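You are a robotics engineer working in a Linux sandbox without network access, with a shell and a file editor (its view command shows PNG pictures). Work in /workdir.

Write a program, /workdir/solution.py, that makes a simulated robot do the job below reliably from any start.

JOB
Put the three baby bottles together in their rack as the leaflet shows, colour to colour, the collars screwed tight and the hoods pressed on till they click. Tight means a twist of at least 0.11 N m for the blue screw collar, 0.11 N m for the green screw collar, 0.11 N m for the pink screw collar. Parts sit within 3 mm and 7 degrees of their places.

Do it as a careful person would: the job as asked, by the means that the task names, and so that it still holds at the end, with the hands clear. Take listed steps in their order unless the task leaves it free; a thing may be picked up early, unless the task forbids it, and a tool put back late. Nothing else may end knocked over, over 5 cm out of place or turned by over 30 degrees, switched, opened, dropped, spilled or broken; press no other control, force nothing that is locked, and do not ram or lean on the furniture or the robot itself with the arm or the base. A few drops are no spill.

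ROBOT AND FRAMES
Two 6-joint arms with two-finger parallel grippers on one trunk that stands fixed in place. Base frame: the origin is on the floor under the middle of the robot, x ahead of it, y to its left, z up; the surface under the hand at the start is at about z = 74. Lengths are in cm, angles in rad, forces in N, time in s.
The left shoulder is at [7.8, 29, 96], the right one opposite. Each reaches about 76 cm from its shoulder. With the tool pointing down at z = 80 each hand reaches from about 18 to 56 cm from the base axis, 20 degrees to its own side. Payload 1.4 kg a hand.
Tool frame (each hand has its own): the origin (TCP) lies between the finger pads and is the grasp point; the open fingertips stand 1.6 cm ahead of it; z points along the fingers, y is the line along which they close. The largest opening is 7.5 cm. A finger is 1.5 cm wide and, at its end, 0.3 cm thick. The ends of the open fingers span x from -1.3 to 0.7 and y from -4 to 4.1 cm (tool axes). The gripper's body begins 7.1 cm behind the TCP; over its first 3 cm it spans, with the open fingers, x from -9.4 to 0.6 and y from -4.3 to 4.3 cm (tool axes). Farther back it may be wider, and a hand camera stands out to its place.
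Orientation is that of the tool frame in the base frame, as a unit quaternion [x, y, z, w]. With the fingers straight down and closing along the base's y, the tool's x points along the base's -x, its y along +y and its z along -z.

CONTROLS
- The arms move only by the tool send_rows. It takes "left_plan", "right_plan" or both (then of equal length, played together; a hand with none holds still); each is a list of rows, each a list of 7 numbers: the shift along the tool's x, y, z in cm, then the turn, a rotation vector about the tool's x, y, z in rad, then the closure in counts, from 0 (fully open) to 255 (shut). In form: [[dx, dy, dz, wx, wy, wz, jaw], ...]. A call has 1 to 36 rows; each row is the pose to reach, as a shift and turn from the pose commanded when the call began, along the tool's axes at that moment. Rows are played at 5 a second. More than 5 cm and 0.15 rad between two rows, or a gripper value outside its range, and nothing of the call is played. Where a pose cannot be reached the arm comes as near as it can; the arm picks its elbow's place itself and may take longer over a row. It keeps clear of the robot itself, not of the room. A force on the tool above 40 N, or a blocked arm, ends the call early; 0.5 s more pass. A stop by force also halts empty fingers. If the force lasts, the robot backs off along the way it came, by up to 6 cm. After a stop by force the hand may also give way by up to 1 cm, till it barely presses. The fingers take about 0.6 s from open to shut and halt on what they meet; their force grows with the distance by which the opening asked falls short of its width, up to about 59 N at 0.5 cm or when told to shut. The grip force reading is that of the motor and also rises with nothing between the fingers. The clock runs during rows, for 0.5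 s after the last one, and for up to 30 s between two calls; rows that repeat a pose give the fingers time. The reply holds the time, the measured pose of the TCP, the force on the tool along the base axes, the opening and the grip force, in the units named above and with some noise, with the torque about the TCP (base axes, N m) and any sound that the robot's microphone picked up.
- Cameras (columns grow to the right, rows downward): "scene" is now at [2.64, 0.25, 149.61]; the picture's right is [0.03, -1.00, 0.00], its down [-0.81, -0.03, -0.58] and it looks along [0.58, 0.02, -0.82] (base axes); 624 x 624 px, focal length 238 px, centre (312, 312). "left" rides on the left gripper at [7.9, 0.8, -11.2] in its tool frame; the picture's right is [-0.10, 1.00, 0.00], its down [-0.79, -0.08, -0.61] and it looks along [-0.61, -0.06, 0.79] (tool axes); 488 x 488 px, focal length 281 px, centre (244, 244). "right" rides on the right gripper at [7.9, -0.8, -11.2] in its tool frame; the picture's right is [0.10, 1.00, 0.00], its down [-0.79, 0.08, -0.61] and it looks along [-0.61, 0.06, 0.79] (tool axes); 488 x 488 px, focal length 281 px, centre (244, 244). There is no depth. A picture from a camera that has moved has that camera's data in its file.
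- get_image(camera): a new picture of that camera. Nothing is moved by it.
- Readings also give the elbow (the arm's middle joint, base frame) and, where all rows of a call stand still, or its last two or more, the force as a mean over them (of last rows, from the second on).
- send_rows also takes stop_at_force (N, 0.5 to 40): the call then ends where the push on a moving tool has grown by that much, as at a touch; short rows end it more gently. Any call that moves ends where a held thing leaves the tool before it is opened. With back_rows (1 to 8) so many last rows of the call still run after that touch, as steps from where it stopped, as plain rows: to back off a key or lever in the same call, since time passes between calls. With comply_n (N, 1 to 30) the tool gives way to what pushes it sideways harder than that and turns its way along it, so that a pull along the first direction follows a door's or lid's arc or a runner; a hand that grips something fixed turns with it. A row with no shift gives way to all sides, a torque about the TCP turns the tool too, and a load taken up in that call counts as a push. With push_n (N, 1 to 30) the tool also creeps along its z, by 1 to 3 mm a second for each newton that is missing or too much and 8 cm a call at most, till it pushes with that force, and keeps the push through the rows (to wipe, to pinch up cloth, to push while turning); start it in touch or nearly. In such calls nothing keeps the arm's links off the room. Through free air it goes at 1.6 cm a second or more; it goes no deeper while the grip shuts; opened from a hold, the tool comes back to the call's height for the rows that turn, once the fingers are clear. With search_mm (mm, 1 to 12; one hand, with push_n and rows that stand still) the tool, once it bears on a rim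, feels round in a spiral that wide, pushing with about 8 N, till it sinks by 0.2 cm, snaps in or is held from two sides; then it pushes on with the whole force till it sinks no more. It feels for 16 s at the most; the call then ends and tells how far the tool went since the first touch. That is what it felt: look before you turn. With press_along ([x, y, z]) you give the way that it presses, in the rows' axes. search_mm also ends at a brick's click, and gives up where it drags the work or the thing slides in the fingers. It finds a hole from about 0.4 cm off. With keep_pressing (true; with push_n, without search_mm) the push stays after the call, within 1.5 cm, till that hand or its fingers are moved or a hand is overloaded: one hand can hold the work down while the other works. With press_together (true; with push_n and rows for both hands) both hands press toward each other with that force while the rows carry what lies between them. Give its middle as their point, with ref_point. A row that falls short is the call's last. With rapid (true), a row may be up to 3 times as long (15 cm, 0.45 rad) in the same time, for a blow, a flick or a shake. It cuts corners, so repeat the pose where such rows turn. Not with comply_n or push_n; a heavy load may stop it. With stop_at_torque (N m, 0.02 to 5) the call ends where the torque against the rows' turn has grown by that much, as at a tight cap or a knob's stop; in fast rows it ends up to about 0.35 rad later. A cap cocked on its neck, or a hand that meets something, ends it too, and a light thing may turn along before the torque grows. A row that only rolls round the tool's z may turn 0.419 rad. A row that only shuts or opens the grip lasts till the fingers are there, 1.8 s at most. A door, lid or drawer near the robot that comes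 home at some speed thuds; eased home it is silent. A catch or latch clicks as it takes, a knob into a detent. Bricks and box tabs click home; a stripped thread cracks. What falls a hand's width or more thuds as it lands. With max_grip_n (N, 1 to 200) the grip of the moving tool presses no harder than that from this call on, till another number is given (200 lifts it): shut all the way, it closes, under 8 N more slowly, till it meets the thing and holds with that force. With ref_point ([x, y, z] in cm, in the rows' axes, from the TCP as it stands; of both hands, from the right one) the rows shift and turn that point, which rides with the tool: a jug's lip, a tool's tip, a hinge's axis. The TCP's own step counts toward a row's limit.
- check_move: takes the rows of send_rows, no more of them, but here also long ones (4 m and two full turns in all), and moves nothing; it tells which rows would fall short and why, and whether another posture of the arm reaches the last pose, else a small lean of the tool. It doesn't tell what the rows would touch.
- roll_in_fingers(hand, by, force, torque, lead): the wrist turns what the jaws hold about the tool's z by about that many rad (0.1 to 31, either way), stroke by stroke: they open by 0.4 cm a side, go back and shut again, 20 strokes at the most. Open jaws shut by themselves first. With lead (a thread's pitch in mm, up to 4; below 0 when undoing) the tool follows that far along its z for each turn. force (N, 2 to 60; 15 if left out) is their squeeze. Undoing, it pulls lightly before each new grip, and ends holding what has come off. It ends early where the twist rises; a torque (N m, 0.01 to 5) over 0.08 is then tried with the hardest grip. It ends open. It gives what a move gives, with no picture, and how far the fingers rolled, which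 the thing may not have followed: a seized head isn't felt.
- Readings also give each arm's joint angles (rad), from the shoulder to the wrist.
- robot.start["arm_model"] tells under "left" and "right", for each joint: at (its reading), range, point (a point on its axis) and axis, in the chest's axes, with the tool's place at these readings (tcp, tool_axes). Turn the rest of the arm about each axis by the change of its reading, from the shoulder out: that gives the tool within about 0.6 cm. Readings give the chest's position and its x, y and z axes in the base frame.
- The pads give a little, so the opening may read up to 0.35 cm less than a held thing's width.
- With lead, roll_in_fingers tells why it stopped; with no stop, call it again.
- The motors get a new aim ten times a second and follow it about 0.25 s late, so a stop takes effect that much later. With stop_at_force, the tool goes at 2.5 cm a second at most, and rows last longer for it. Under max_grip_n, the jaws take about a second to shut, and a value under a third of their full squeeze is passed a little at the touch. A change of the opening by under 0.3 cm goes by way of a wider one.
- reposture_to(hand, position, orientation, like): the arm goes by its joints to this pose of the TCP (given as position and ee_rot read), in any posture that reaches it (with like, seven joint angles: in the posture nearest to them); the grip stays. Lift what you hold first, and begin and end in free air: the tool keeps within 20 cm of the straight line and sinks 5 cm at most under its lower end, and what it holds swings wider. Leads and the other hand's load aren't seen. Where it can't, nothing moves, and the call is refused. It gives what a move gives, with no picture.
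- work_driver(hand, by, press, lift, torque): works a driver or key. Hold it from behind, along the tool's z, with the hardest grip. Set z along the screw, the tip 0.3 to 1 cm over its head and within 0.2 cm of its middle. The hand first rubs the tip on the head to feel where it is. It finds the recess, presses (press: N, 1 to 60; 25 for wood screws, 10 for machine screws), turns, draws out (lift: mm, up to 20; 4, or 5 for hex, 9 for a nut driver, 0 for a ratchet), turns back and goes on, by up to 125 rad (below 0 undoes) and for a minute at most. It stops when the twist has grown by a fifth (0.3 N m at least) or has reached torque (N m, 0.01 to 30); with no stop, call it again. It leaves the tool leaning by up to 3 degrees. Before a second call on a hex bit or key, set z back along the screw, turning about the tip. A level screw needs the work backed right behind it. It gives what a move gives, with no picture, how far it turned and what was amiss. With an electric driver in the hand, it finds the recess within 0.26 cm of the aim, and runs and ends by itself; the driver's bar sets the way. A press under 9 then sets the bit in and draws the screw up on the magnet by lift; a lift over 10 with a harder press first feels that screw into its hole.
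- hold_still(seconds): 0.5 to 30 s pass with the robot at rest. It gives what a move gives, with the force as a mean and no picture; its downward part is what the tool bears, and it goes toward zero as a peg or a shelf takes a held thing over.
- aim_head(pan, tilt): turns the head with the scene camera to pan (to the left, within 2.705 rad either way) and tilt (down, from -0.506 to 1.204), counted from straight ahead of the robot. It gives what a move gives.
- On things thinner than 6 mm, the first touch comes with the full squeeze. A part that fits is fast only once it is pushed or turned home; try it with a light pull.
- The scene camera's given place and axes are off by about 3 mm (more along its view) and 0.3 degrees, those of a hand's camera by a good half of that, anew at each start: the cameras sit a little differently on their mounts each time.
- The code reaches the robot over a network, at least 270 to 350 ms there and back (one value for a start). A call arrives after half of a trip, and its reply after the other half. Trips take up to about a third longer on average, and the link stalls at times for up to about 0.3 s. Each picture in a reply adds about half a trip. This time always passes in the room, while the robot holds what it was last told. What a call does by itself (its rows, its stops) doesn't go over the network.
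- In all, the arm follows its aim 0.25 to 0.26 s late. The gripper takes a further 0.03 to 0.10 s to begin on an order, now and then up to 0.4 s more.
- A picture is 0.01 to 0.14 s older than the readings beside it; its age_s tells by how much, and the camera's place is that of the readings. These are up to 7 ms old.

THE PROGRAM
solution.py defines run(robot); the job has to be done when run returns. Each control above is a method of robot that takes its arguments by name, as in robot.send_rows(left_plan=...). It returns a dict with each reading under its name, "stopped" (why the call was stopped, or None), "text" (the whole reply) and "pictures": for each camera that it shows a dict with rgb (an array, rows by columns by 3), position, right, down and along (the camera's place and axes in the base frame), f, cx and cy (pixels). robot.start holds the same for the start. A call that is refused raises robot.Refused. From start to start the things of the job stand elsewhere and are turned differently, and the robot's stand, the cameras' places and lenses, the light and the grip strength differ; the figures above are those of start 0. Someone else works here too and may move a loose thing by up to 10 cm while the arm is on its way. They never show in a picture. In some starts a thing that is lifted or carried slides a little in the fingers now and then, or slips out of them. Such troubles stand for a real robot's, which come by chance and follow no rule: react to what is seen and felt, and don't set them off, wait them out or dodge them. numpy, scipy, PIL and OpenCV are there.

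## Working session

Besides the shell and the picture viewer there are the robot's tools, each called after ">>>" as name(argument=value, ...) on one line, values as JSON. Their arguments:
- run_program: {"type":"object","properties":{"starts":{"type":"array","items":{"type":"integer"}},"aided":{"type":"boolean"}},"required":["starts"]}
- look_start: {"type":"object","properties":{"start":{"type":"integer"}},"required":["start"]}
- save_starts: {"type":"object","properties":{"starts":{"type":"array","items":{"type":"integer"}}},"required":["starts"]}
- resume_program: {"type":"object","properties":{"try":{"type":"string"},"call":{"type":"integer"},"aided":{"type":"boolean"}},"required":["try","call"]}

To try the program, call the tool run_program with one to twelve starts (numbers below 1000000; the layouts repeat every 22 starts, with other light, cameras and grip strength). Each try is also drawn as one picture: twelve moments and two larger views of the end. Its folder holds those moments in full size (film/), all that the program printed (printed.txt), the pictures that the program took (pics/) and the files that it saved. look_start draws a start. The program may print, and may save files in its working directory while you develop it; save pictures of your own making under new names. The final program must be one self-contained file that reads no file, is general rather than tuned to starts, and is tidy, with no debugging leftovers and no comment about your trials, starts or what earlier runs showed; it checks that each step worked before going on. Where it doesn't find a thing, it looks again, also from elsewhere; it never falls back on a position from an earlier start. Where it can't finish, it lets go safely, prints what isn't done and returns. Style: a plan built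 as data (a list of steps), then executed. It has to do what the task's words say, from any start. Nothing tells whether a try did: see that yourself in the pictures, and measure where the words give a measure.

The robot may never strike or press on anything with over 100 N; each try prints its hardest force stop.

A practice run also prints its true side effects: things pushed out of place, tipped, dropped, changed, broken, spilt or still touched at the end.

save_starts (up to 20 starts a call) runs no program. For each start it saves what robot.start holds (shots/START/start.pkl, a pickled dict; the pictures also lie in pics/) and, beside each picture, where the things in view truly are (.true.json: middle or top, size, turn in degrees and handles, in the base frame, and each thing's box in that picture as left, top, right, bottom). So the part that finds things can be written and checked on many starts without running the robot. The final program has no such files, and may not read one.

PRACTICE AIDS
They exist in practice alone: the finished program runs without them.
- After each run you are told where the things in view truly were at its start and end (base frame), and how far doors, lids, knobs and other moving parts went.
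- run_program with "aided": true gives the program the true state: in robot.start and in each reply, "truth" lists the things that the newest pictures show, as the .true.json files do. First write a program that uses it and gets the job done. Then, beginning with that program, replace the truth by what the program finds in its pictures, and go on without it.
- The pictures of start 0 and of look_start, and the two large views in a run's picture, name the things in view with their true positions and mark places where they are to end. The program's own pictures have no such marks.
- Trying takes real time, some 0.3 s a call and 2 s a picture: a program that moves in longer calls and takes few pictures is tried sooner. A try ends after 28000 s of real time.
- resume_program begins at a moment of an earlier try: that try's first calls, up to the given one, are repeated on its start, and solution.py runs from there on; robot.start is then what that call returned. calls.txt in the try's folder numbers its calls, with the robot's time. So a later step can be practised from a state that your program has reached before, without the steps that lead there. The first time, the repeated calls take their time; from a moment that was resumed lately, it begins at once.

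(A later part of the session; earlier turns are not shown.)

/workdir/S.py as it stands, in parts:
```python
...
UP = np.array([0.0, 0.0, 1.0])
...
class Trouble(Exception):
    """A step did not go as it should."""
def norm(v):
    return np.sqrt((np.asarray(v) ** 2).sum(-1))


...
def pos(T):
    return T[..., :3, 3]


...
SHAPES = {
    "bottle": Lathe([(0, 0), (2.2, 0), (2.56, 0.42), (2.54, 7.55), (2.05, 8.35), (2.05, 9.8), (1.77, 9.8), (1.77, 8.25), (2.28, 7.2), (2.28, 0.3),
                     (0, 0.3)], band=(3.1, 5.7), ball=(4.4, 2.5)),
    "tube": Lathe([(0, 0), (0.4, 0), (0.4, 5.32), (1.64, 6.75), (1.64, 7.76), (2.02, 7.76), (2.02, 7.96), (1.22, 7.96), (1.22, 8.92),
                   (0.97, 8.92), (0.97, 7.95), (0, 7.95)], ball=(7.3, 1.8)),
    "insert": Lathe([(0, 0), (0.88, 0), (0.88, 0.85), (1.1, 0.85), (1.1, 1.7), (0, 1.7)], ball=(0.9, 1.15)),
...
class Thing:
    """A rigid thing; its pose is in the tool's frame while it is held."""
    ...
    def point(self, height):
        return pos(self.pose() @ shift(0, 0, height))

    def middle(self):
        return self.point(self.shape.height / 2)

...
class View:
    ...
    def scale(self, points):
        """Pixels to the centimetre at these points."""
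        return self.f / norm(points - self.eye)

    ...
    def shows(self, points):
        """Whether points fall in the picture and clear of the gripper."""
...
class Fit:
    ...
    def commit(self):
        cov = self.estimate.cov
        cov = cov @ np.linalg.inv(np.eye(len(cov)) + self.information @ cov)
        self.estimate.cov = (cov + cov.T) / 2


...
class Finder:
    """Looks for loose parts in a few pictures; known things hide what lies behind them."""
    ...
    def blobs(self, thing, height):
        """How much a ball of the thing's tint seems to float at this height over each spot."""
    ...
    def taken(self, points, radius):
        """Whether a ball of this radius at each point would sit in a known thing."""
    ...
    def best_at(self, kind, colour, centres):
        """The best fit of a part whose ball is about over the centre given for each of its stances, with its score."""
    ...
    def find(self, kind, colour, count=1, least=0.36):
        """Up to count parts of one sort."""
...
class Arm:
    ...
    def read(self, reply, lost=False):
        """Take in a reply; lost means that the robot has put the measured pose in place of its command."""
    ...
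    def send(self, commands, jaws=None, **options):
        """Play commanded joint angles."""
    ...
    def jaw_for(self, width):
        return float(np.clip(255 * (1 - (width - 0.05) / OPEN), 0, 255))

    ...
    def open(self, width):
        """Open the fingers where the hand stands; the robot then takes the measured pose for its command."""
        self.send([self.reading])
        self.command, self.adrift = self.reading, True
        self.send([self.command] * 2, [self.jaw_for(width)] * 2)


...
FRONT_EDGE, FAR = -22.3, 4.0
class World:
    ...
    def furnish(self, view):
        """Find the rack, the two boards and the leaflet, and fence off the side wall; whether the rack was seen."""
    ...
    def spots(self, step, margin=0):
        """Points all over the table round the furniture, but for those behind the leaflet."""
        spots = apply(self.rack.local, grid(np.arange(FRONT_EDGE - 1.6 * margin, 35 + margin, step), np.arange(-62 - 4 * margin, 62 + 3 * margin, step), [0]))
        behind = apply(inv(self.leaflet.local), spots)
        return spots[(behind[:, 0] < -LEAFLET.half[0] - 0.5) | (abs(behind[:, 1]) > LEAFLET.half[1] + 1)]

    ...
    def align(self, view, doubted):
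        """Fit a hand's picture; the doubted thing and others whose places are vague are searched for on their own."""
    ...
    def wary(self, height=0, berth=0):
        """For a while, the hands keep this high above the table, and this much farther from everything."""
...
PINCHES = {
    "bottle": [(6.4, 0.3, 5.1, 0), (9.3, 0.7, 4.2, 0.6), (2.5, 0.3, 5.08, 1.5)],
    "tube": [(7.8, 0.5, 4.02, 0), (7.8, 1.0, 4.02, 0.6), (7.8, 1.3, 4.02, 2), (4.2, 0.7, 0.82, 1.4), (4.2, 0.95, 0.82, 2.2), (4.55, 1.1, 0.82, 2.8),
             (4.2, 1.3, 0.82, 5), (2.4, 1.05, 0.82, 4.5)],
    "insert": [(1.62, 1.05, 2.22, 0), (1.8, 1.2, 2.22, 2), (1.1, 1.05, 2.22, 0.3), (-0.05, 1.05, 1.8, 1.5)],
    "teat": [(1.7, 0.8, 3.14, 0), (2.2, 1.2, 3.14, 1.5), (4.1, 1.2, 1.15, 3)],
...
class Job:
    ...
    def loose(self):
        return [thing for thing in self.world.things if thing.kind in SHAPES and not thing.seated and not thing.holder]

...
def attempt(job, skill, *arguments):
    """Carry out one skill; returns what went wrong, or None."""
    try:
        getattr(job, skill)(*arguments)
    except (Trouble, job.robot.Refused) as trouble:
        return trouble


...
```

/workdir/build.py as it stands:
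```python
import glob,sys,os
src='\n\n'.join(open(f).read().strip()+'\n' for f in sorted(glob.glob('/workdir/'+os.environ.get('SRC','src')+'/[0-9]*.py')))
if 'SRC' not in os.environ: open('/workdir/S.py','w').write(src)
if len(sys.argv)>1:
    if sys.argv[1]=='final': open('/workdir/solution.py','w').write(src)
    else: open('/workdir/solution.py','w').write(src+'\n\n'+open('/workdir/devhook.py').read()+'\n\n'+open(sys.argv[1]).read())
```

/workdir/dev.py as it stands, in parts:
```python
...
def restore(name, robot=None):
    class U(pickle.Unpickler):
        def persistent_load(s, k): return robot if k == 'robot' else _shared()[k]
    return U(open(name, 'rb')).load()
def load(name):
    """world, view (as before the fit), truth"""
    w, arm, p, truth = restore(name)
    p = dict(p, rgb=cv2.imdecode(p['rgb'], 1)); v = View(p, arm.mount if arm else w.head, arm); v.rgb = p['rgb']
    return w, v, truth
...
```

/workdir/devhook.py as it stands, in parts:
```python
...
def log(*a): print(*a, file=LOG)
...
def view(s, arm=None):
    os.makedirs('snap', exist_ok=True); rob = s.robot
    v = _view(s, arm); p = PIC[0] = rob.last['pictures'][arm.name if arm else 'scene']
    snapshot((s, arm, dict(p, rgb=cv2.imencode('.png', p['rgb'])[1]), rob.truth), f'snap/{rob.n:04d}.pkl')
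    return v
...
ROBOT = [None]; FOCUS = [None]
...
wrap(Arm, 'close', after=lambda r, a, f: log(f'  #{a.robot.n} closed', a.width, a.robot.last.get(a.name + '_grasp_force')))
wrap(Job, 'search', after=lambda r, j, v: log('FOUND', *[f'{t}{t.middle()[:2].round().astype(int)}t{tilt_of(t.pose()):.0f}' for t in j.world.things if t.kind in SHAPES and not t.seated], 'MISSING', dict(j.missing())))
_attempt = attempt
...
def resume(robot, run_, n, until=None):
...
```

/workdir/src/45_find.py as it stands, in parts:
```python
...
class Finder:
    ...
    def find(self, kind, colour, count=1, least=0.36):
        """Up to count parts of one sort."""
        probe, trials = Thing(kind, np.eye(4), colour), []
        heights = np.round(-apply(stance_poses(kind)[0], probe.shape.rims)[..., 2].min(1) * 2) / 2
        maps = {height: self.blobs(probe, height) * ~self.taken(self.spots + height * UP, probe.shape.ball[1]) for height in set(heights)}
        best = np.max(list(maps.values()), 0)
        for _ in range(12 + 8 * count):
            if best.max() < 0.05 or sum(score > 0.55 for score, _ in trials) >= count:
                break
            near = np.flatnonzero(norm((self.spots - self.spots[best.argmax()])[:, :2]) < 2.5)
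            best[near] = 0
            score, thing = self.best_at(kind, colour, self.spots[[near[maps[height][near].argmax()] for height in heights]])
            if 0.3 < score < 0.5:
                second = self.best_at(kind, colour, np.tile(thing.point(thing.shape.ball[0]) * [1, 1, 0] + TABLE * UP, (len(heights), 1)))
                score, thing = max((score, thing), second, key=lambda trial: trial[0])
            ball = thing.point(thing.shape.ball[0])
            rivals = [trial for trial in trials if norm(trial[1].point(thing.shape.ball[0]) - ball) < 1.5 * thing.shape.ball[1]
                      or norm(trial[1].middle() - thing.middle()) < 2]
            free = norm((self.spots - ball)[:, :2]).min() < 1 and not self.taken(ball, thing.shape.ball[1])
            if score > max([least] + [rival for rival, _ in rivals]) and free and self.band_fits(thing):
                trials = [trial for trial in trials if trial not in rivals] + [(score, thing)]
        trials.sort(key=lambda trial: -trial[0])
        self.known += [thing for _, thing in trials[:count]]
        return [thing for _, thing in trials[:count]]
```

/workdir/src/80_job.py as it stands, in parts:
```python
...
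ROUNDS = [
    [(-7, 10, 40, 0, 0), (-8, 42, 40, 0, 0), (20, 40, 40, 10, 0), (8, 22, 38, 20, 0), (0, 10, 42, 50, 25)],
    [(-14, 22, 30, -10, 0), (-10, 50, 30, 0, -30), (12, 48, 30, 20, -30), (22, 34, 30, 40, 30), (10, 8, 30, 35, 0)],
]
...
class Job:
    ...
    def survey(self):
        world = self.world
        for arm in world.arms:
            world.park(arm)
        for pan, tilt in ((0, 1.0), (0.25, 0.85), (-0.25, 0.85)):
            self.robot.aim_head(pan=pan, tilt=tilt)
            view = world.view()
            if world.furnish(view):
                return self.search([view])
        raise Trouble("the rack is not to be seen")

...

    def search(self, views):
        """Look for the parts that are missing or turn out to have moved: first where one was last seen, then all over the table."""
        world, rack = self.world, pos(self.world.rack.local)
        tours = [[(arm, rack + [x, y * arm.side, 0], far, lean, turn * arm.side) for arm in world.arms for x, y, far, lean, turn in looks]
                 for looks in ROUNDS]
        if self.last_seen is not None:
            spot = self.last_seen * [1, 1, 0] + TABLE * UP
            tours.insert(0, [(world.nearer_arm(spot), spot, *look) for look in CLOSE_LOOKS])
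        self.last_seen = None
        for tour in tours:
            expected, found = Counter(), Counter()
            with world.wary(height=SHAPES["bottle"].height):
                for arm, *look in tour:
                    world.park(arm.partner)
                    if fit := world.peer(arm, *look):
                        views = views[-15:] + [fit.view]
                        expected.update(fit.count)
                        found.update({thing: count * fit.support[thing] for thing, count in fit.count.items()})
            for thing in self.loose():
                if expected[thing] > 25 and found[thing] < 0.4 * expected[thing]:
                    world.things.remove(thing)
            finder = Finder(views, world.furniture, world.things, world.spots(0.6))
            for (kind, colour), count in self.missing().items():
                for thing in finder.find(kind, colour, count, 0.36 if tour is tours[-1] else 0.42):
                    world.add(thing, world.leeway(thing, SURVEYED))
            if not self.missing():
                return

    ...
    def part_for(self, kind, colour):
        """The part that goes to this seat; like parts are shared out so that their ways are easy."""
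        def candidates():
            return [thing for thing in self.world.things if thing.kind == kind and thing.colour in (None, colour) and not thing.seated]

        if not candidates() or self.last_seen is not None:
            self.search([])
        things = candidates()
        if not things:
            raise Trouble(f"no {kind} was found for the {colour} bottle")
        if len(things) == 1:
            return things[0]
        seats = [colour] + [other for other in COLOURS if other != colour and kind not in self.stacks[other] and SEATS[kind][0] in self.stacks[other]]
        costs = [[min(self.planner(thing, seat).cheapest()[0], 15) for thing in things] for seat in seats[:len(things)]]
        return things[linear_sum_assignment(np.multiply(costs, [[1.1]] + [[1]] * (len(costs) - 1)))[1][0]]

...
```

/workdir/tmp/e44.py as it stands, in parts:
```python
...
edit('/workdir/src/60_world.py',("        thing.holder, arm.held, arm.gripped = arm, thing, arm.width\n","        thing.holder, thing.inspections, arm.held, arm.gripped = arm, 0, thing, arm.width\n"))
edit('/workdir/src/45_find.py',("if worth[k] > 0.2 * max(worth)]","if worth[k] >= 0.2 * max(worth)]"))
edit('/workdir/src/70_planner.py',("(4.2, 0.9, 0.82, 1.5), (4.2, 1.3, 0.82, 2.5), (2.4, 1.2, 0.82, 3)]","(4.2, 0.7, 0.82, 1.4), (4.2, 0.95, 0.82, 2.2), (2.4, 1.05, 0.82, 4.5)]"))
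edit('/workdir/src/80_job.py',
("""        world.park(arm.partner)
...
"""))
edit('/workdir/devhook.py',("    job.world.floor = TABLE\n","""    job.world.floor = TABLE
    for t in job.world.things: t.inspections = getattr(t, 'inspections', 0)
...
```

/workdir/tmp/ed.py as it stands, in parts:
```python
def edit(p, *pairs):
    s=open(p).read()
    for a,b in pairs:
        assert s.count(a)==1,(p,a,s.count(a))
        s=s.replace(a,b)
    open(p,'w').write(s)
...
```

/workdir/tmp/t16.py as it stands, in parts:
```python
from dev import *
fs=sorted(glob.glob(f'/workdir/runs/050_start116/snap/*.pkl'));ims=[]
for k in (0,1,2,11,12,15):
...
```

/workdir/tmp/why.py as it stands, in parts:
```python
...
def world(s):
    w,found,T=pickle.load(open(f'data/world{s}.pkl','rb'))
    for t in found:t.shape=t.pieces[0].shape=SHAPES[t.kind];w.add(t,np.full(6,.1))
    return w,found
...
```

View /workdir/tmp/v.jpg

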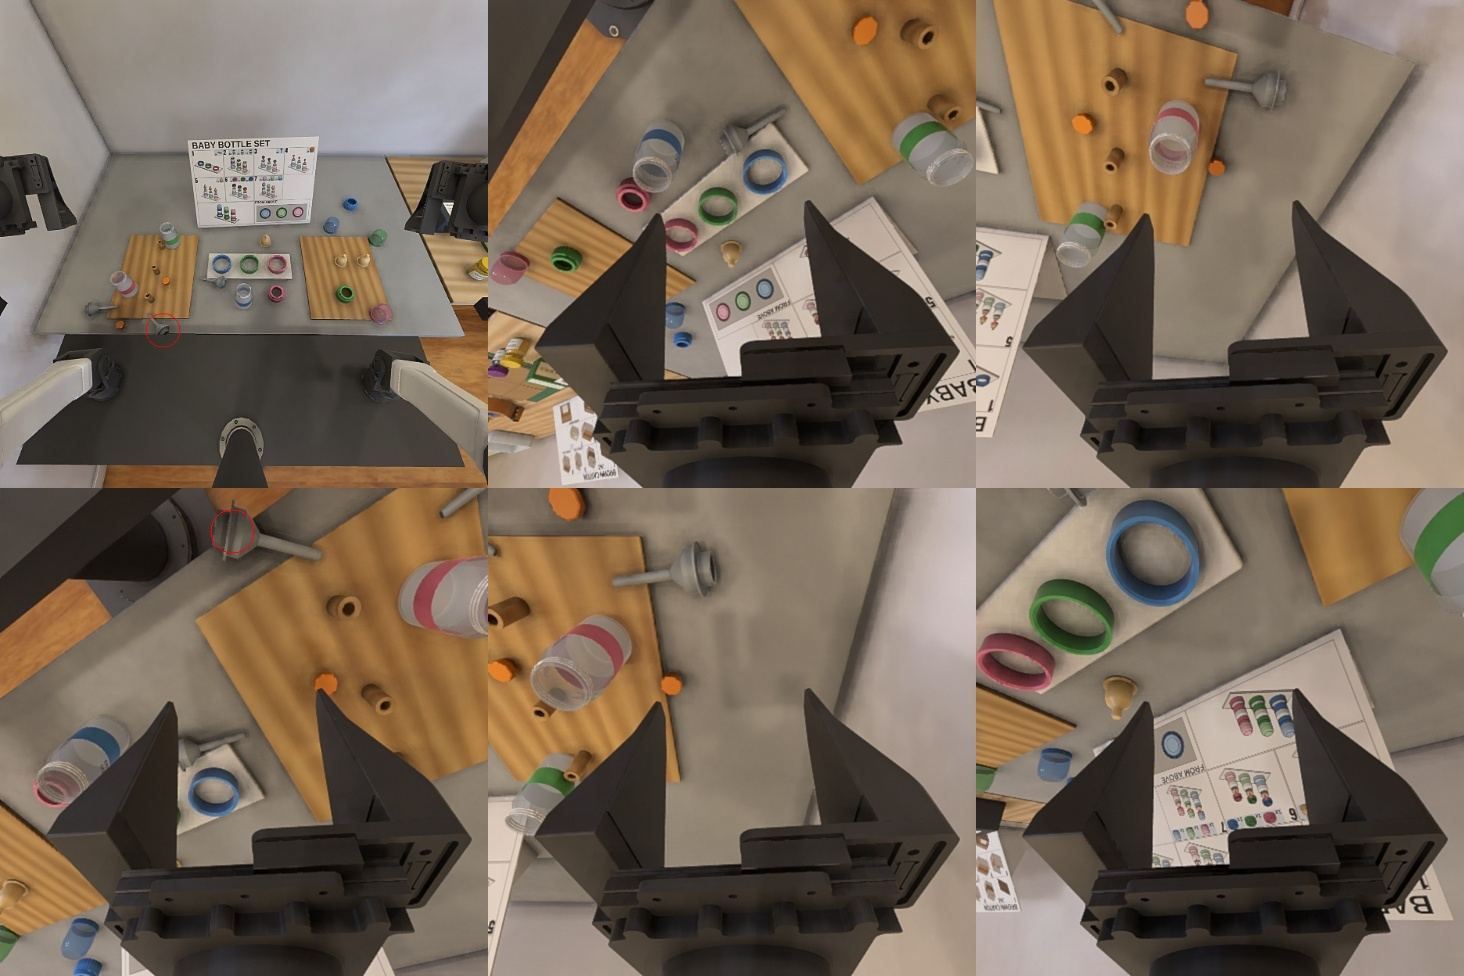

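```bash
cd /workdir && cat > tmp/t15.py <<'E'
from dev import *
for r in ('050_start116','050_start72','050_start138','050_start160'):
    fs=sorted(glob.glob(f'/workdir/runs/{r}/snap/*.pkl'));views=[]
    for f in fs[5:21]:
        w,v,truth=load(f)
        if v.arm: w.align(v,None).commit()
        views.append(v)
    job,step=restore(sorted(glob.glob(f'/workdir/runs/{r}/step*.pkl'))[1]);w=job.world
    known=[t for t in w.things if not(t.kind=='tube' and t.middle()[0]<24)]
    F=Finder(views,w.furniture,known,w.spots(0.6))
    probe=Thing('tube',np.eye(4));b=F.blobs(probe,2.0)*~F.taken(F.spots+2*UP,1.8)
    ball=np.array([19.4,22.6]);near=norm(F.spots[:,:2]-ball)<1.5
    best=b.copy();rank=[]
    for k in range(40):
        p=F.spots[best.argmax()];rank.append(norm(p[:2]-ball)<2.5);best[norm((F.spots-p)[:,:2])<2.5]=0
    sc,th=F.best_at('tube',None,np.tile(F.spots[near][b[near].argmax()],(25,1)))
    print(r,'blob',b[near].max().round(3),F.spots[near][b[near].argmax()],'rank',np.flatnonzero(rank)[:2],'max',b.max().round(3),'score',round(sc,2),th.middle(),th.local[:3,2],'seen in',[round(v.scale(th.middle())) for v in views if v.shows(th.point(7.3)[None])[0]], 'edge',pos(w.rack.local)[0]+FRONT_EDGE, th.point(7.3))
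    print(F.find('tube',None,1,.36))
E
cd tmp; python3 t15.py
```

```text
050_start116 blob 0.201 [20.2  23.66 74.  ] rank [22] max 0.338 score 0.46 [22.18 25.33 75.8 ] [-0.68 -0.73  0.07] seen in [10] edge 19.431548358246307 [20.24 23.26 75.98]
[]
050_start72 blob 0.275 [19.06 22.88 74.  ] rank [0] max 0.275 score 0.49 [21.43 25.05 75.7 ] [-0.66 -0.74  0.09] seen in [5, 10] edge 19.029183267516505 [19.55 22.94 75.96]
[<S.Thing object at 0x7f7c0dd36670>]
050_start138 blob 0.336 [20.26 23.58 74.  ] rank [0] max 0.336 score 0.52 [22.04 25.2  75.67] [-0.67 -0.73  0.1 ] seen in [10] edge 19.524924009513295 [20.13 23.12 75.96]
[<S.Thing object at 0x7f7c0ddb1f90>]
050_start160 blob 0.28 [20.28 23.15 74.  ] rank [3] max 0.369 score 0.51 [22.25 24.71 75.91] [-0.68 -0.73  0.03] seen in [10] edge 19.662322739061363 [20.31 22.63 76.  ]
[<S.Thing object at 0x7f7c0dd36530>]
```

```bash
cd /workdir && python3 - <<'E'
import sys;sys.path.insert(0,'tmp')
from ed import *
edit('src/80_job.py',
('''    [(-7, 10, 40, 0, 0), (-8, 42, 40, 0, 0), (20, 40, 40, 10, 0), (8, 22, 38, 20, 0), (0, 10, 42, 50, 25)],
    [(-14, 22, 30, -10, 0), (-10, 50, 30, 0, -30),''','''    [(-7, 10, 40, 0, 0), (-18, 24, 34, -10, 0), (-8, 42, 40, 0, 0), (20, 40, 40, 10, 0), (8, 22, 38, 20, 0), (0, 10, 42, 50, 25)],
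    [(-16, 12, 30, 0, 0), (-14, 44, 30, 0, -30),'''),
('''            view = world.view()
            if world.furnish(view):
                return self.search([view])''','''            if world.furnish(world.view()):
                return self.search()'''),
('''    def search(self, views):''','''    def search(self):'''),
('''        world, rack = self.world, pos(self.world.rack.local)
        tours =''','''        world, rack, views = self.world, pos(self.world.rack.local), []
        tours ='''),
('''            with world.wary(height=SHAPES["bottle"].height):
''','''            with world.wary(height=SHAPES["bottle"].height):
                scene = world.view()
'''),
('''finder = Finder(views, world.furniture, world.things, world.spots(0.6))''','''finder = Finder([scene] + views, world.furniture, world.things, world.spots(0.6))'''),
('''            self.search([])''','''            self.search()'''))
edit('src/45_find.py',('''        for _ in range(12 + 8 * count):''','''        for _ in range(20 + 6 * count):'''))
edit('devhook.py',("after=lambda r, j, v: log('FOUND'","after=lambda r, j: log('FOUND'"))
E
grep -n "ROUNDS = " -A4 src/80_job.py; cat src/40_fit.py | head -140
```

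```text
13:ROUNDS = [
14-    [(-7, 10, 40, 0, 0), (-18, 24, 34, -10, 0), (-8, 42, 40, 0, 0), (20, 40, 40, 10, 0), (8, 22, 38, 20, 0), (0, 10, 42, 50, 25)],
15-    [(-16, 12, 30, 0, 0), (-14, 44, 30, 0, -30), (12, 48, 30, 20, -30), (22, 34, 30, 40, 30), (10, 8, 30, 35, 0)],
16-]
17-CLOSE_LOOKS = [(34, 5, 0), (30, 30, 35), (30, 30, -35)]
class Fit:
    """Brings the estimate into line with one picture."""

    def __init__(self, view, things, estimate):
        self.view, self.estimate = view, estimate
        self.things = [thing for thing in things if thing.holder in (None, view.arm)]
        self.total = np.zeros(len(estimate.cov))
        self.information = np.zeros_like(estimate.cov)
        self.support, self.count, self.outlines = Counter(), Counter(), {}
        self.random = np.random.default_rng(0)
        self.trace()

    def trace(self, things=None):
        for thing in things or self.things:
            self.outlines[thing] = self.view.outline(thing, self.things)

    def edges(self, thing):
        points, tangents, tints = self.outlines[thing]
        pose = thing.pose()
        return apply(pose, points), tangents @ axes(pose).T, tints

    def nudge(self, d):
        self.total = self.total + d
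        self.estimate.nudge(d)
        self.view.locate()

    def search(self, cov, pixels_at, normals, tints, blurs=(5, 2.5, 1.3)):
        """The displacement, drawn from cov, under which edges agree best with the picture."""
        values, vectors = np.linalg.eigh(cov)
        root = vectors * np.sqrt(np.maximum(values, 0))
        spread = norm(pixels_at(root.T) - pixels_at(np.zeros((1, 6)))).mean(1)
        best = np.zeros((1, 6))
        for k, blur in enumerate(blurs):
            if blur > 1.5 * spread.max() and k < len(blurs) - 1:
                continue
            first = len(best) == 1
            count = int(np.clip(25 * np.prod(1 + 1.5 * spread / blur), 100, 2500)) if first else 400
            noise = self.random.normal(size=(count, 6)) * (1.3 if first else np.minimum(0.7, 0.8 * blur / (spread + 1e-9)))
            trial = np.vstack([best, best[np.arange(count) % len(best)] + noise])
            score = np.concatenate([self.view.agreement(pixels_at(part @ root.T), normals, tints, blur).mean(1)
                                    for part in np.array_split(trial, 1 + count // 400)])
            best = trial[np.argsort((trial ** 2).sum(1) * 0.004 / blur - score)[:8]]
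        return root @ best[0]

    def take(self, item, link, d):
        """Nudge everything as is likeliest if link @ item's error is d."""
        block = self.estimate.blocks[item]
        cross = self.estimate.cov[:, block] @ link.T
        self.nudge(cross @ np.linalg.solve(link @ cross[block], d))

    def fingers(self):
        view, (points, tangents) = self.view, along_line(FINGER_OUTLINE, 0.25)
        return apply(view.tool, finger_points(points, view.width)), finger_points(tangents, 0) @ axes(view.tool).T, np.zeros((2 * len(points), 2))

    def find_mount(self):
        """Shift a hand's camera to where the outlines of its fingers have the dark on their inner side."""
        view, (points, tangents, _) = self.view, self.fingers()
        inward = 1.5 * view.normals(points, tangents)[1] * np.repeat([[1], [-1]], len(points) // 2, 0)
        moves, brightness = grid(*[np.linspace(-0.5, 0.5, 21)] * 2, np.linspace(-1, 1, 21)), view.tones[..., 0].copy()
        pixels = view.project(points, view.pose @ shift(moves))
        contrast = np.tanh((view.sample(brightness, pixels - inward) - view.sample(brightness, pixels + inward)) / 0.4).mean(1)
        self.take(view.mount, np.eye(3, 6), moves[contrast.argmax()])

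    def find_hand(self):
        view = self.view
        found = [self.edges(thing) for thing in self.things if not thing.holder]
        points, tangents, tints = (column[::1 + len(column) // 350] for column in map(np.vstack, zip(*found)))
        if len(points) > 20:
            link, camera = view.arm.error_map(view.q), view.given @ view.mount.offset
            d = self.search(link @ self.estimate.of(view.arm) @ link.T, lambda d: view.project(points, displaced(view.tool, d) @ camera),
                            view.normals(points, tangents)[1], tints)
            self.take(view.arm, link, d)
            self.trace()

    def find_thing(self, thing):
        points, _, tints = self.outlines[thing]
        if len(points) > 8:
            parent = self.view.tool if thing.holder else np.eye(4)
            d = self.search(self.estimate.of(thing), lambda d: self.view.project(apply(parent @ displaced(thing.local, d), points)),
                            self.view.normals(*self.edges(thing)[:2])[1], tints)
            self.take(thing, np.eye(6), d)
            self.trace([thing])

    def measure(self, thing, points, tangents, tints, reach):
        """Normal equations from the edges of one thing (None: the fingers)."""
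        view, blocks = self.view, self.estimate.blocks
        pixels, normals = view.normals(points, tangents)
        miss, strength = view.find_edges(pixels, normals, tints, reach)
        pull = np.c_[normals * view.f, -(normals * (pixels - view.centre)).sum(1)] @ axes(view.pose).T
        pull /= ((points - view.eye) @ view.pose[:3, 2])[:, None]

        def about(origin, frame=np.eye(4)):
            return np.c_[pull @ axes(frame), np.cross(points - origin, pull) @ axes(frame)]

        columns = {view.mount: -about(view.eye, view.tool @ view.given)}
        if thing:
            columns[thing] = about(pos(thing.pose()), view.tool if thing.holder else np.eye(4))
            if view.arm and not thing.holder:
                columns[view.arm] = -about(pos(view.tool)) @ view.arm.error_map(view.q)
        weight = (strength > 0.02) / (1 + (miss / (0.3 * reach)) ** 2) ** 2 * min(1, 40 / len(miss)) / 0.6 ** 2
        # The edges of one thing err together by a part of a pixel, and most so in the size that they give it.
        middle = points.mean(0)
        shared = about(middle, along(middle, unit(middle - view.eye)))
        shared *= np.array([0.2, 0.2, 0.7 if thing and thing.kind in SHAPES else 0.25, 0.2, 0.2, 0.2]) / (np.sqrt((shared ** 2).mean(0)) + 1e-6)
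        J = np.c_[np.hstack(list(columns.values())), miss]
        rest = J - shared @ np.linalg.solve((shared.T * weight) @ shared + np.eye(6), (shared.T * weight) @ J)
        self.support[thing], self.count[thing] = ((abs(rest[:, -1]) < 1.2) & (strength > 0.025)).mean(), len(miss)
        normal = (J[:, :-1].T * weight) @ rest
        return np.r_[tuple(blocks[item] for item in columns)], normal[:, :-1], normal[:, -1]

    def refine(self, reaches, leave_out=(), least=0.0):
        """Pull the edges onto the picture's; with things left out, what the others do not tell stays as it was found."""
        view, cov, start = self.view, self.estimate.cov, self.total * bool(leave_out)
        for reach in reaches:
            found = [(thing, *self.edges(thing)) for thing in self.things if thing not in leave_out]
            if view.arm and not view.arm.held and view.width > 2.2:
                found.append((None, *self.fingers()))
            self.information, slope = np.zeros_like(cov), np.zeros(len(cov))
            for thing, points, tangents, tints in found:
                if len(points) >= 6:
                    index, information, pull = self.measure(thing, points, tangents, tints, reach)
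                    if self.support[thing] >= least:
                        self.information[np.ix_(index, index)] += information
                        slope[index] += pull
            total = start + cov @ np.linalg.solve(np.eye(len(cov)) + self.information @ cov, slope + self.information @ (self.total - start))
            self.nudge(total - self.total)

    def quality(self):
        """The share of the expected edges that were found."""
        seen = [thing for thing in self.things if not thing.holder]
        return (10 + sum(self.support[thing] * self.count[thing] for thing in seen)) / (10 + sum(self.count[thing] for thing in seen))

    def commit(self):
        cov = self.estimate.cov
        cov = cov @ np.linalg.inv(np.eye(len(cov)) + self.information @ cov)
        self.estimate.cov = (cov + cov.T) / 2
```

```bash
cd /workdir && grep ^STEP runs/050_start94/log.txt; cat > tmp/x4.py <<'E'
def run(robot):
    job = resume(robot, '050_start94', 27, False)
    rob = ROBOT[0]
    PINCHES['tube'] = [(4.2, 0.7, 0.82, 0)]
    thing = [t for t in job.loose() if t.kind == 'tube' and 5 < t.middle()[1] < 15][0]
    def close(arm, force):
        for w0, f, jaw in [(2.6, 22, 255), (2.0, 22, 255), (1.4, 22, 255), (2.0, 15, 255), (2.0, 10, 255), (2.0, 7, 255), (2.6, 15, 255), (2.0, 200, arm.jaw_for(0.7)), (2.0, 22, arm.jaw_for(0.6)), (2.0, 22, arm.jaw_for(0.5)), (2.0, 22, arm.jaw_for(0.3))]:
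            arm.open(w0)
            arm.send([arm.command] * 2, [jaw] * 2, max_grip_n=f)
            a = (arm.width, rob.last[arm.name + '_grasp_force'])
            arm.send([arm.command] * 3)
            log('GRIP', w0, f, round(jaw), a, (arm.width, rob.last[arm.name + '_grasp_force']))
        arm.open(2)
        raise Trouble('stop')
    Arm.close = close
    attempt(job, 'put_aside', thing)
E
python3 build.py tmp/x4.py
```

```text
STEP survey #0 t=0 cpu=0
STEP secure tube None #27 t=46.3 cpu=27
STEP seat bottle blue #42 t=106.2 cpu=35
STEP finish #74 t=152.1 cpu=40
```

>>> resume_program(try="050_start94", call=27)

```text
start 94: the program ran to its end; ended at 46 s after 0 calls; force stops 0; side effects: none; picture: runs/051_start94/film.png
truly, at the start (base frame, cm): blue baby bottle middle [28.9, -0.3, 78.9], turned 140.0 degrees; vent tube middle [21.6, 25.0, 75.7], turned 132.0 degrees; vent insert middle [21.2, 35.5, 74.9], turned 146.0 degrees; bottle teat middle [42.8, -33.1, 77.1], turned 59.0 degrees; green baby bottle middle [49.8, 24.7, 79.7], turned 145.0 degrees; vent tube middle [26.1, 42.1, 75.7], turned -172.0 degrees; vent insert middle [34.8, 24.3, 75.7], turned -77.0 degrees; bottle teat middle [42.9, -40.6, 77.1], turned 152.0 degrees; pink baby bottle middle [32.1, 35.4, 79.7], turned 86.0 degrees; vent tube middle [35.4, 9.7, 75.3], turned -13.0 degrees; bottle teat middle [50.9, -8.0, 76.3], turned 89.0 degrees; blue screw collar middle [68.7, -42.2, 75.3], turned -5.0 degrees; blue teat hood middle [57.5, -32.4, 76.4], turned -46.0 degrees; green screw collar middle [30.9, -31.8, 76.1], turned 23.0 degrees; green teat hood middle [52.1, -48.0, 76.4], turned -87.0 degrees; pink screw collar middle [31.2, -10.5, 75.3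], turned 105.0 degrees
truly, at the end (base frame, cm): blue baby bottle middle [28.9, -0.3, 78.9], turned 140.0 degrees; vent tube middle [21.6, 25.0, 75.7], turned 132.0 degrees; vent insert middle [21.2, 35.5, 74.9], turned 146.0 degrees; bottle teat middle [42.8, -33.1, 77.1], turned 59.0 degrees; green baby bottle middle [49.8, 24.7, 79.7], turned 145.0 degrees; vent tube middle [26.1, 42.1, 75.7], turned -172.0 degrees; vent insert middle [34.8, 24.3, 75.7], turned -77.0 degrees; bottle teat middle [42.9, -40.6, 77.1], turned 152.0 degrees; pink baby bottle middle [32.1, 35.4, 79.7], turned 86.0 degrees; vent tube middle [35.4, 9.7, 75.3], turned -13.0 degrees; bottle teat middle [50.9, -8.0, 76.3], turned 89.0 degrees; blue screw collar middle [68.7, -42.2, 75.3], turned -5.0 degrees; blue teat hood middle [57.5, -32.4, 76.4], turned -46.0 degrees; green screw collar middle [30.9, -31.8, 76.1], turned 23.0 degrees; green teat hood middle [52.1, -48.0, 76.4], turned -87.0 degrees; pink screw collar middle [31.2, -10.5, 75.3], turned 105.0 degrees
```

```bash
cd /workdir && d=$(ls -d runs/051*); grep -E "GRIP|TROUB|!!|PICK" $d/log.txt | cut -c1-160 | head -40
```

```text
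TROUBLE put_aside tube the tube does not get to a free spot
```

```bash
cd /workdir && sed -i "s/PINCHES\['tube'\] = .*/PINCHES['tube'] = [p for p in PINCHES['tube'] if p[2] < 1]/; s/5 < t.middle()\[1\] < 15/t.middle()[1] > 38/" tmp/x4.py && python3 build.py tmp/x4.py
```

```text
(no output)
```

>>> resume_program(try="050_start94", call=27)

```text
start 94: the program ran to its end; ended at 139 s after 54 calls; force stops 0; side effects: bb tube0 on the floor; picture: runs/052_start94/film.png
truly, at the start (base frame, cm): blue baby bottle middle [28.9, -0.3, 78.9], turned 140.0 degrees; vent tube middle [21.6, 25.0, 75.7], turned 132.0 degrees; vent insert middle [21.2, 35.5, 74.9], turned 146.0 degrees; bottle teat middle [42.8, -33.1, 77.1], turned 59.0 degrees; green baby bottle middle [49.8, 24.7, 79.7], turned 145.0 degrees; vent tube middle [26.1, 42.1, 75.7], turned -172.0 degrees; vent insert middle [34.8, 24.3, 75.7], turned -77.0 degrees; bottle teat middle [42.9, -40.6, 77.1], turned 152.0 degrees; pink baby bottle middle [32.1, 35.4, 79.7], turned 86.0 degrees; vent tube middle [35.4, 9.7, 75.3], turned -13.0 degrees; bottle teat middle [50.9, -8.0, 76.3], turned 89.0 degrees; blue screw collar middle [68.7, -42.2, 75.3], turned -5.0 degrees; blue teat hood middle [57.5, -32.4, 76.4], turned -46.0 degrees; green screw collar middle [30.9, -31.8, 76.1], turned 23.0 degrees; green teat hood middle [52.1, -48.0, 76.4], turned -87.0 degrees; pink screw collar middle [31.2, -10.5, 75.3], turned 105.0 degrees
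truly, at the end (base frame, cm): blue baby bottle middle [28.9, -0.3, 78.9], turned 140.0 degrees; vent insert middle [21.2, 35.5, 74.9], turned 146.0 degrees; bottle teat middle [42.8, -33.1, 77.1], turned 59.0 degrees; green baby bottle middle [49.8, 24.7, 79.7], turned 145.0 degrees; vent tube middle [25.8, 42.2, 75.6], turned -171.0 degrees; vent insert middle [34.8, 24.3, 75.7], turned -77.0 degrees; bottle teat middle [42.9, -40.6, 77.1], turned 152.0 degrees; pink baby bottle middle [39.5, 31.5, 79.7], turned 92.0 degrees; vent tube middle [35.4, 9.7, 75.3], turned -13.0 degrees; vent insert middle [36.7, 41.5, 74.9], turned 180.0 degrees; bottle teat middle [50.9, -8.0, 76.3], turned 89.0 degrees; blue screw collar middle [68.7, -42.2, 75.3], turned -5.0 degrees; blue teat hood middle [57.5, -32.4, 76.4], turned -46.0 degrees; green screw collar middle [30.9, -31.8, 76.1], turned 23.0 degrees; green teat hood middle [52.1, -48.0, 76.4], turned -87.0 degrees; pink screw collar middle [31.2, -10.5, 75.3], turned 105.0 degrees
```

```bash
cd /workdir && d=$(ls -d runs/052*); grep -E "GRIP|TROUB|!!|PICK" $d/log.txt | cut -c1-160 | head -40
```

```text
PICK tube [25.52 41.75 75.66] t84 left lean 96 w0.82 d2.2 final False fall 0.05 rest [ 22.9  -11.58  74.43] t79
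  #39 t=75.8 !!  heard: thud
GRIP 2.6 22 255 (0.69, 40.8) (0.69, 41.1)
GRIP 2.0 22 255 (0.69, 37.7) (0.69, 37.7)
GRIP 1.4 22 255 (0.72, 18.9) (0.72, 18.2)
GRIP 2.0 15 255 (0.69, 37.7) (0.69, 37.7)
GRIP 2.0 10 255 (0.74, 8.5) (0.74, 8.7)
GRIP 2.0 7 255 (0.72, 33.6) (0.72, 33.5)
GRIP 2.6 15 255 (0.7, 40.7) (0.7, 40.7)
GRIP 2.0 200 233 (0.77, 9.5) (0.77, 9.3)
GRIP 2.0 22 236 (0.68, 39.1) (0.68, 38.9)
GRIP 2.0 22 240 (0.68, 42.5) (0.68, 42.4)
GRIP 2.0 22 246 (0.7, 38.3) (0.7, 37.5)
TROUBLE put_aside tube stop
```

```bash
cd /workdir && python3 - <<'E'
s=open('tmp/x4.py').read()
a=s.index("        for w0, f, jaw in");b=s.index("        arm.open(2)")
s=s[:a]+'''        for w0, w1 in [(2.6, 0.7), (2.0, 0.7), (2.3, 0.7), (2.6, 0.95), (2.0, 0.95), (2.3, 1.1), (2.6, 1.1), (2.0, 1.3), (2.6, 1.3), (2.3, 1.3)]:
            arm.open(w0)
            arm.send([arm.command] * 2, [arm.jaw_for(w1)] * 2, max_grip_n=200)
            a = (arm.width, rob.last[arm.name + '_grasp_force'])
            arm.send([arm.command] * 2, [255] * 2, max_grip_n=22)
            log('GRIP', w0, w1, a, (arm.width, rob.last[arm.name + '_grasp_force']))
'''+s[b:]
open('tmp/x4.py','w').write(s)
import glob,re
for f in sorted(glob.glob('runs/0[23]*/log.txt')):
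    cur=None;out=[]
    for l in open(f):
        if l.startswith('PICK'):cur=l
        m=re.search(r'#(\d+) closed ([\d.]+) ([\d.]+)',l)
        if m and cur:
            if 'PICK tube' in cur and float(m.group(3))>25:out.append((float(m.group(3)),float(m.group(2))))
            cur=None
        if 'crack' in l:out.append('CRACK')
    if out:print(f[5:16],out)
E
python3 build.py tmp/x4.py
```

```text
030_start23 [(34.6, 3.52), (36.4, 3.49), (42.1, 0.69), (39.7, 3.56)]
030_start25 [(44.3, 3.47), 'CRACK', (42.0, 0.67), (38.9, 3.64), 'CRACK', (42.6, 3.44)]
030_start28 [(36.6, 3.59), (37.3, 3.6)]
030_start31 [(39.2, 3.67), (35.4, 3.54), (37.9, 3.57)]
030_start33 ['CRACK', (39.1, 3.42), (34.7, 3.57), (36.3, 3.6)]
030_start36 [(42.9, 3.45), 'CRACK', (38.2, 3.53), (38.8, 3.43), 'CRACK', (41.3, 3.36)]
034_start27 [(40.1, 0.65)]
034_start34 [(44.2, 0.67)]
```

>>> resume_program(try="050_start94", call=27)

```text
start 94: the program ran to its end; ended at 128 s after 50 calls; force stops 0; side effects: bb tube0 on the floor; picture: runs/053_start94/film.png
truly, at the start (base frame, cm): blue baby bottle middle [28.9, -0.3, 78.9], turned 140.0 degrees; vent tube middle [21.6, 25.0, 75.7], turned 132.0 degrees; vent insert middle [21.2, 35.5, 74.9], turned 146.0 degrees; bottle teat middle [42.8, -33.1, 77.1], turned 59.0 degrees; green baby bottle middle [49.8, 24.7, 79.7], turned 145.0 degrees; vent tube middle [26.1, 42.1, 75.7], turned -172.0 degrees; vent insert middle [34.8, 24.3, 75.7], turned -77.0 degrees; bottle teat middle [42.9, -40.6, 77.1], turned 152.0 degrees; pink baby bottle middle [32.1, 35.4, 79.7], turned 86.0 degrees; vent tube middle [35.4, 9.7, 75.3], turned -13.0 degrees; bottle teat middle [50.9, -8.0, 76.3], turned 89.0 degrees; blue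 screw collar middle [68.7, -42.2, 75.3], turned -5.0 degrees; blue teat hood middle [57.5, -32.4, 76.4], turned -46.0 degrees; green screw collar middle [30.9, -31.8, 76.1], turned 23.0 degrees; green teat hood middle [52.1, -48.0, 76.4], turned -87.0 degrees; pink screw collar middle [31.2, -10.5, 75.3], turned 105.0 degrees
truly, at the end (base frame, cm): blue baby bottle middle [28.9, -0.3, 78.9], turned 140.0 degrees; vent insert middle [21.2, 35.5, 74.9], turned 146.0 degrees; bottle teat middle [42.8, -33.1, 77.1], turned 59.0 degrees; green baby bottle middle [49.8, 24.7, 79.7], turned 145.0 degrees; vent tube middle [25.9, 42.1, 75.6], turned -172.0 degrees; vent insert middle [34.8, 24.3, 75.7], turned -77.0 degrees; bottle teat middle [42.9, -40.6, 77.1], turned 152.0 degrees; pink baby bottle middle [39.5, 31.5, 79.7], turned 92.0 degrees; vent tube middle [35.4, 9.7, 75.3], turned -13.0 degrees; vent insert middle [36.7, 41.5, 74.9], turned 180.0 degrees; bottle teat middle [50.9, -8.0, 76.3], turned 89.0 degrees; blue screw collar middle [68.7, -42.2, 75.3], turned -5.0 degrees; blue teat hood middle [57.5, -32.4, 76.4], turned -46.0 degrees; green screw collar middle [30.9, -31.8, 76.1], turned 23.0 degrees; green teat hood middle [52.1, -48.0, 76.4], turned -87.0 degrees; pink screw collar middle [31.2, -10.5, 75.3], turned 105.0 degrees
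```

```bash
cd /workdir && d=$(ls -d runs/053*); grep -E "GRIP|TROUB|!!|PICK" $d/log.txt | cut -c1-160 | head -40
```

```text
PICK tube [25.52 41.75 75.66] t84 left lean 96 w0.82 d2.2 final False fall 0.05 rest [ 22.9  -11.58  74.43] t79
GRIP 2.6 0.7 (0.68, 40.6) (0.68, 40.9)
  #43 t=80.5 !!  heard: thud, thud
GRIP 2.0 0.7 (0.72, 8.9) (0.68, 40.9)
GRIP 2.3 0.7 (0.74, 9.3) (0.68, 40.9)
GRIP 2.6 0.95 (1.0, 0.2) (0.75, 18.9)
GRIP 2.0 0.95 (0.84, 0.0) (0.7, 32.0)
GRIP 2.3 1.1 (1.0, 0.1) (0.72, 20.7)
GRIP 2.6 1.1 (1.04, 0.1) (0.72, 19.8)
GRIP 2.0 1.3 (1.23, 0.0) (0.72, 31.8)
GRIP 2.6 1.3 (1.31, 0.0) (0.72, 20.3)
GRIP 2.3 1.3 (1.25, 0.1) (0.7, 29.8)
TROUBLE put_aside tube stop
```

```bash
cd /workdir && cat > tmp/x6.py <<'E'
_send = Arm.send
DROP = dict(rng=None, picks=0, at={}, sends=0)
_attach = World.attach
def attach(w, arm, thing, spread):
    if DROP['rng'] is None:
        DROP['rng'] = r = np.random.default_rng(int(abs(ROBOT[0].start['left_position'][0]) * 1000))
        DROP['at'] = {int(k): int(r.choice([0, 1, 1, 1, 2])) for k in r.choice(np.arange(1, 19), 3, replace=False)}
        log('DROPS', DROP['at'])
    DROP['picks'] += 1; DROP['sends'] = 0
    _attach(w, arm, thing, spread)
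World.attach = attach
def send(arm, commands, jaws=None, **o):
    if arm.held and arm.jaw == 255 and len(commands) > 2 and (jaws is None or min(jaws) == 255):
        DROP['sends'] += 1
        if DROP['at'].get(DROP['picks']) == DROP['sends'] - 1:
            part = commands[:max(2, int(len(commands) * DROP['rng'].uniform(0.2, 1)))]
            _send(arm, part)
            log('FORCED DROP', arm.held, arm.held.middle())
            _send(arm, [arm.command] * 3, [arm.jaw_for(min(7.5, arm.width + 2.5))] * 3)
            _send(arm, [arm.command] * 2, [255] * 2)
            arm.read(ROBOT[0].last, lost=True)
            raise Trouble('the arm was stopped: the held thing left the tool')
    _send(arm, commands, jaws, **o)
Arm.send = send
E
python3 build.py tmp/x6.py
```

```text
(no output)
```

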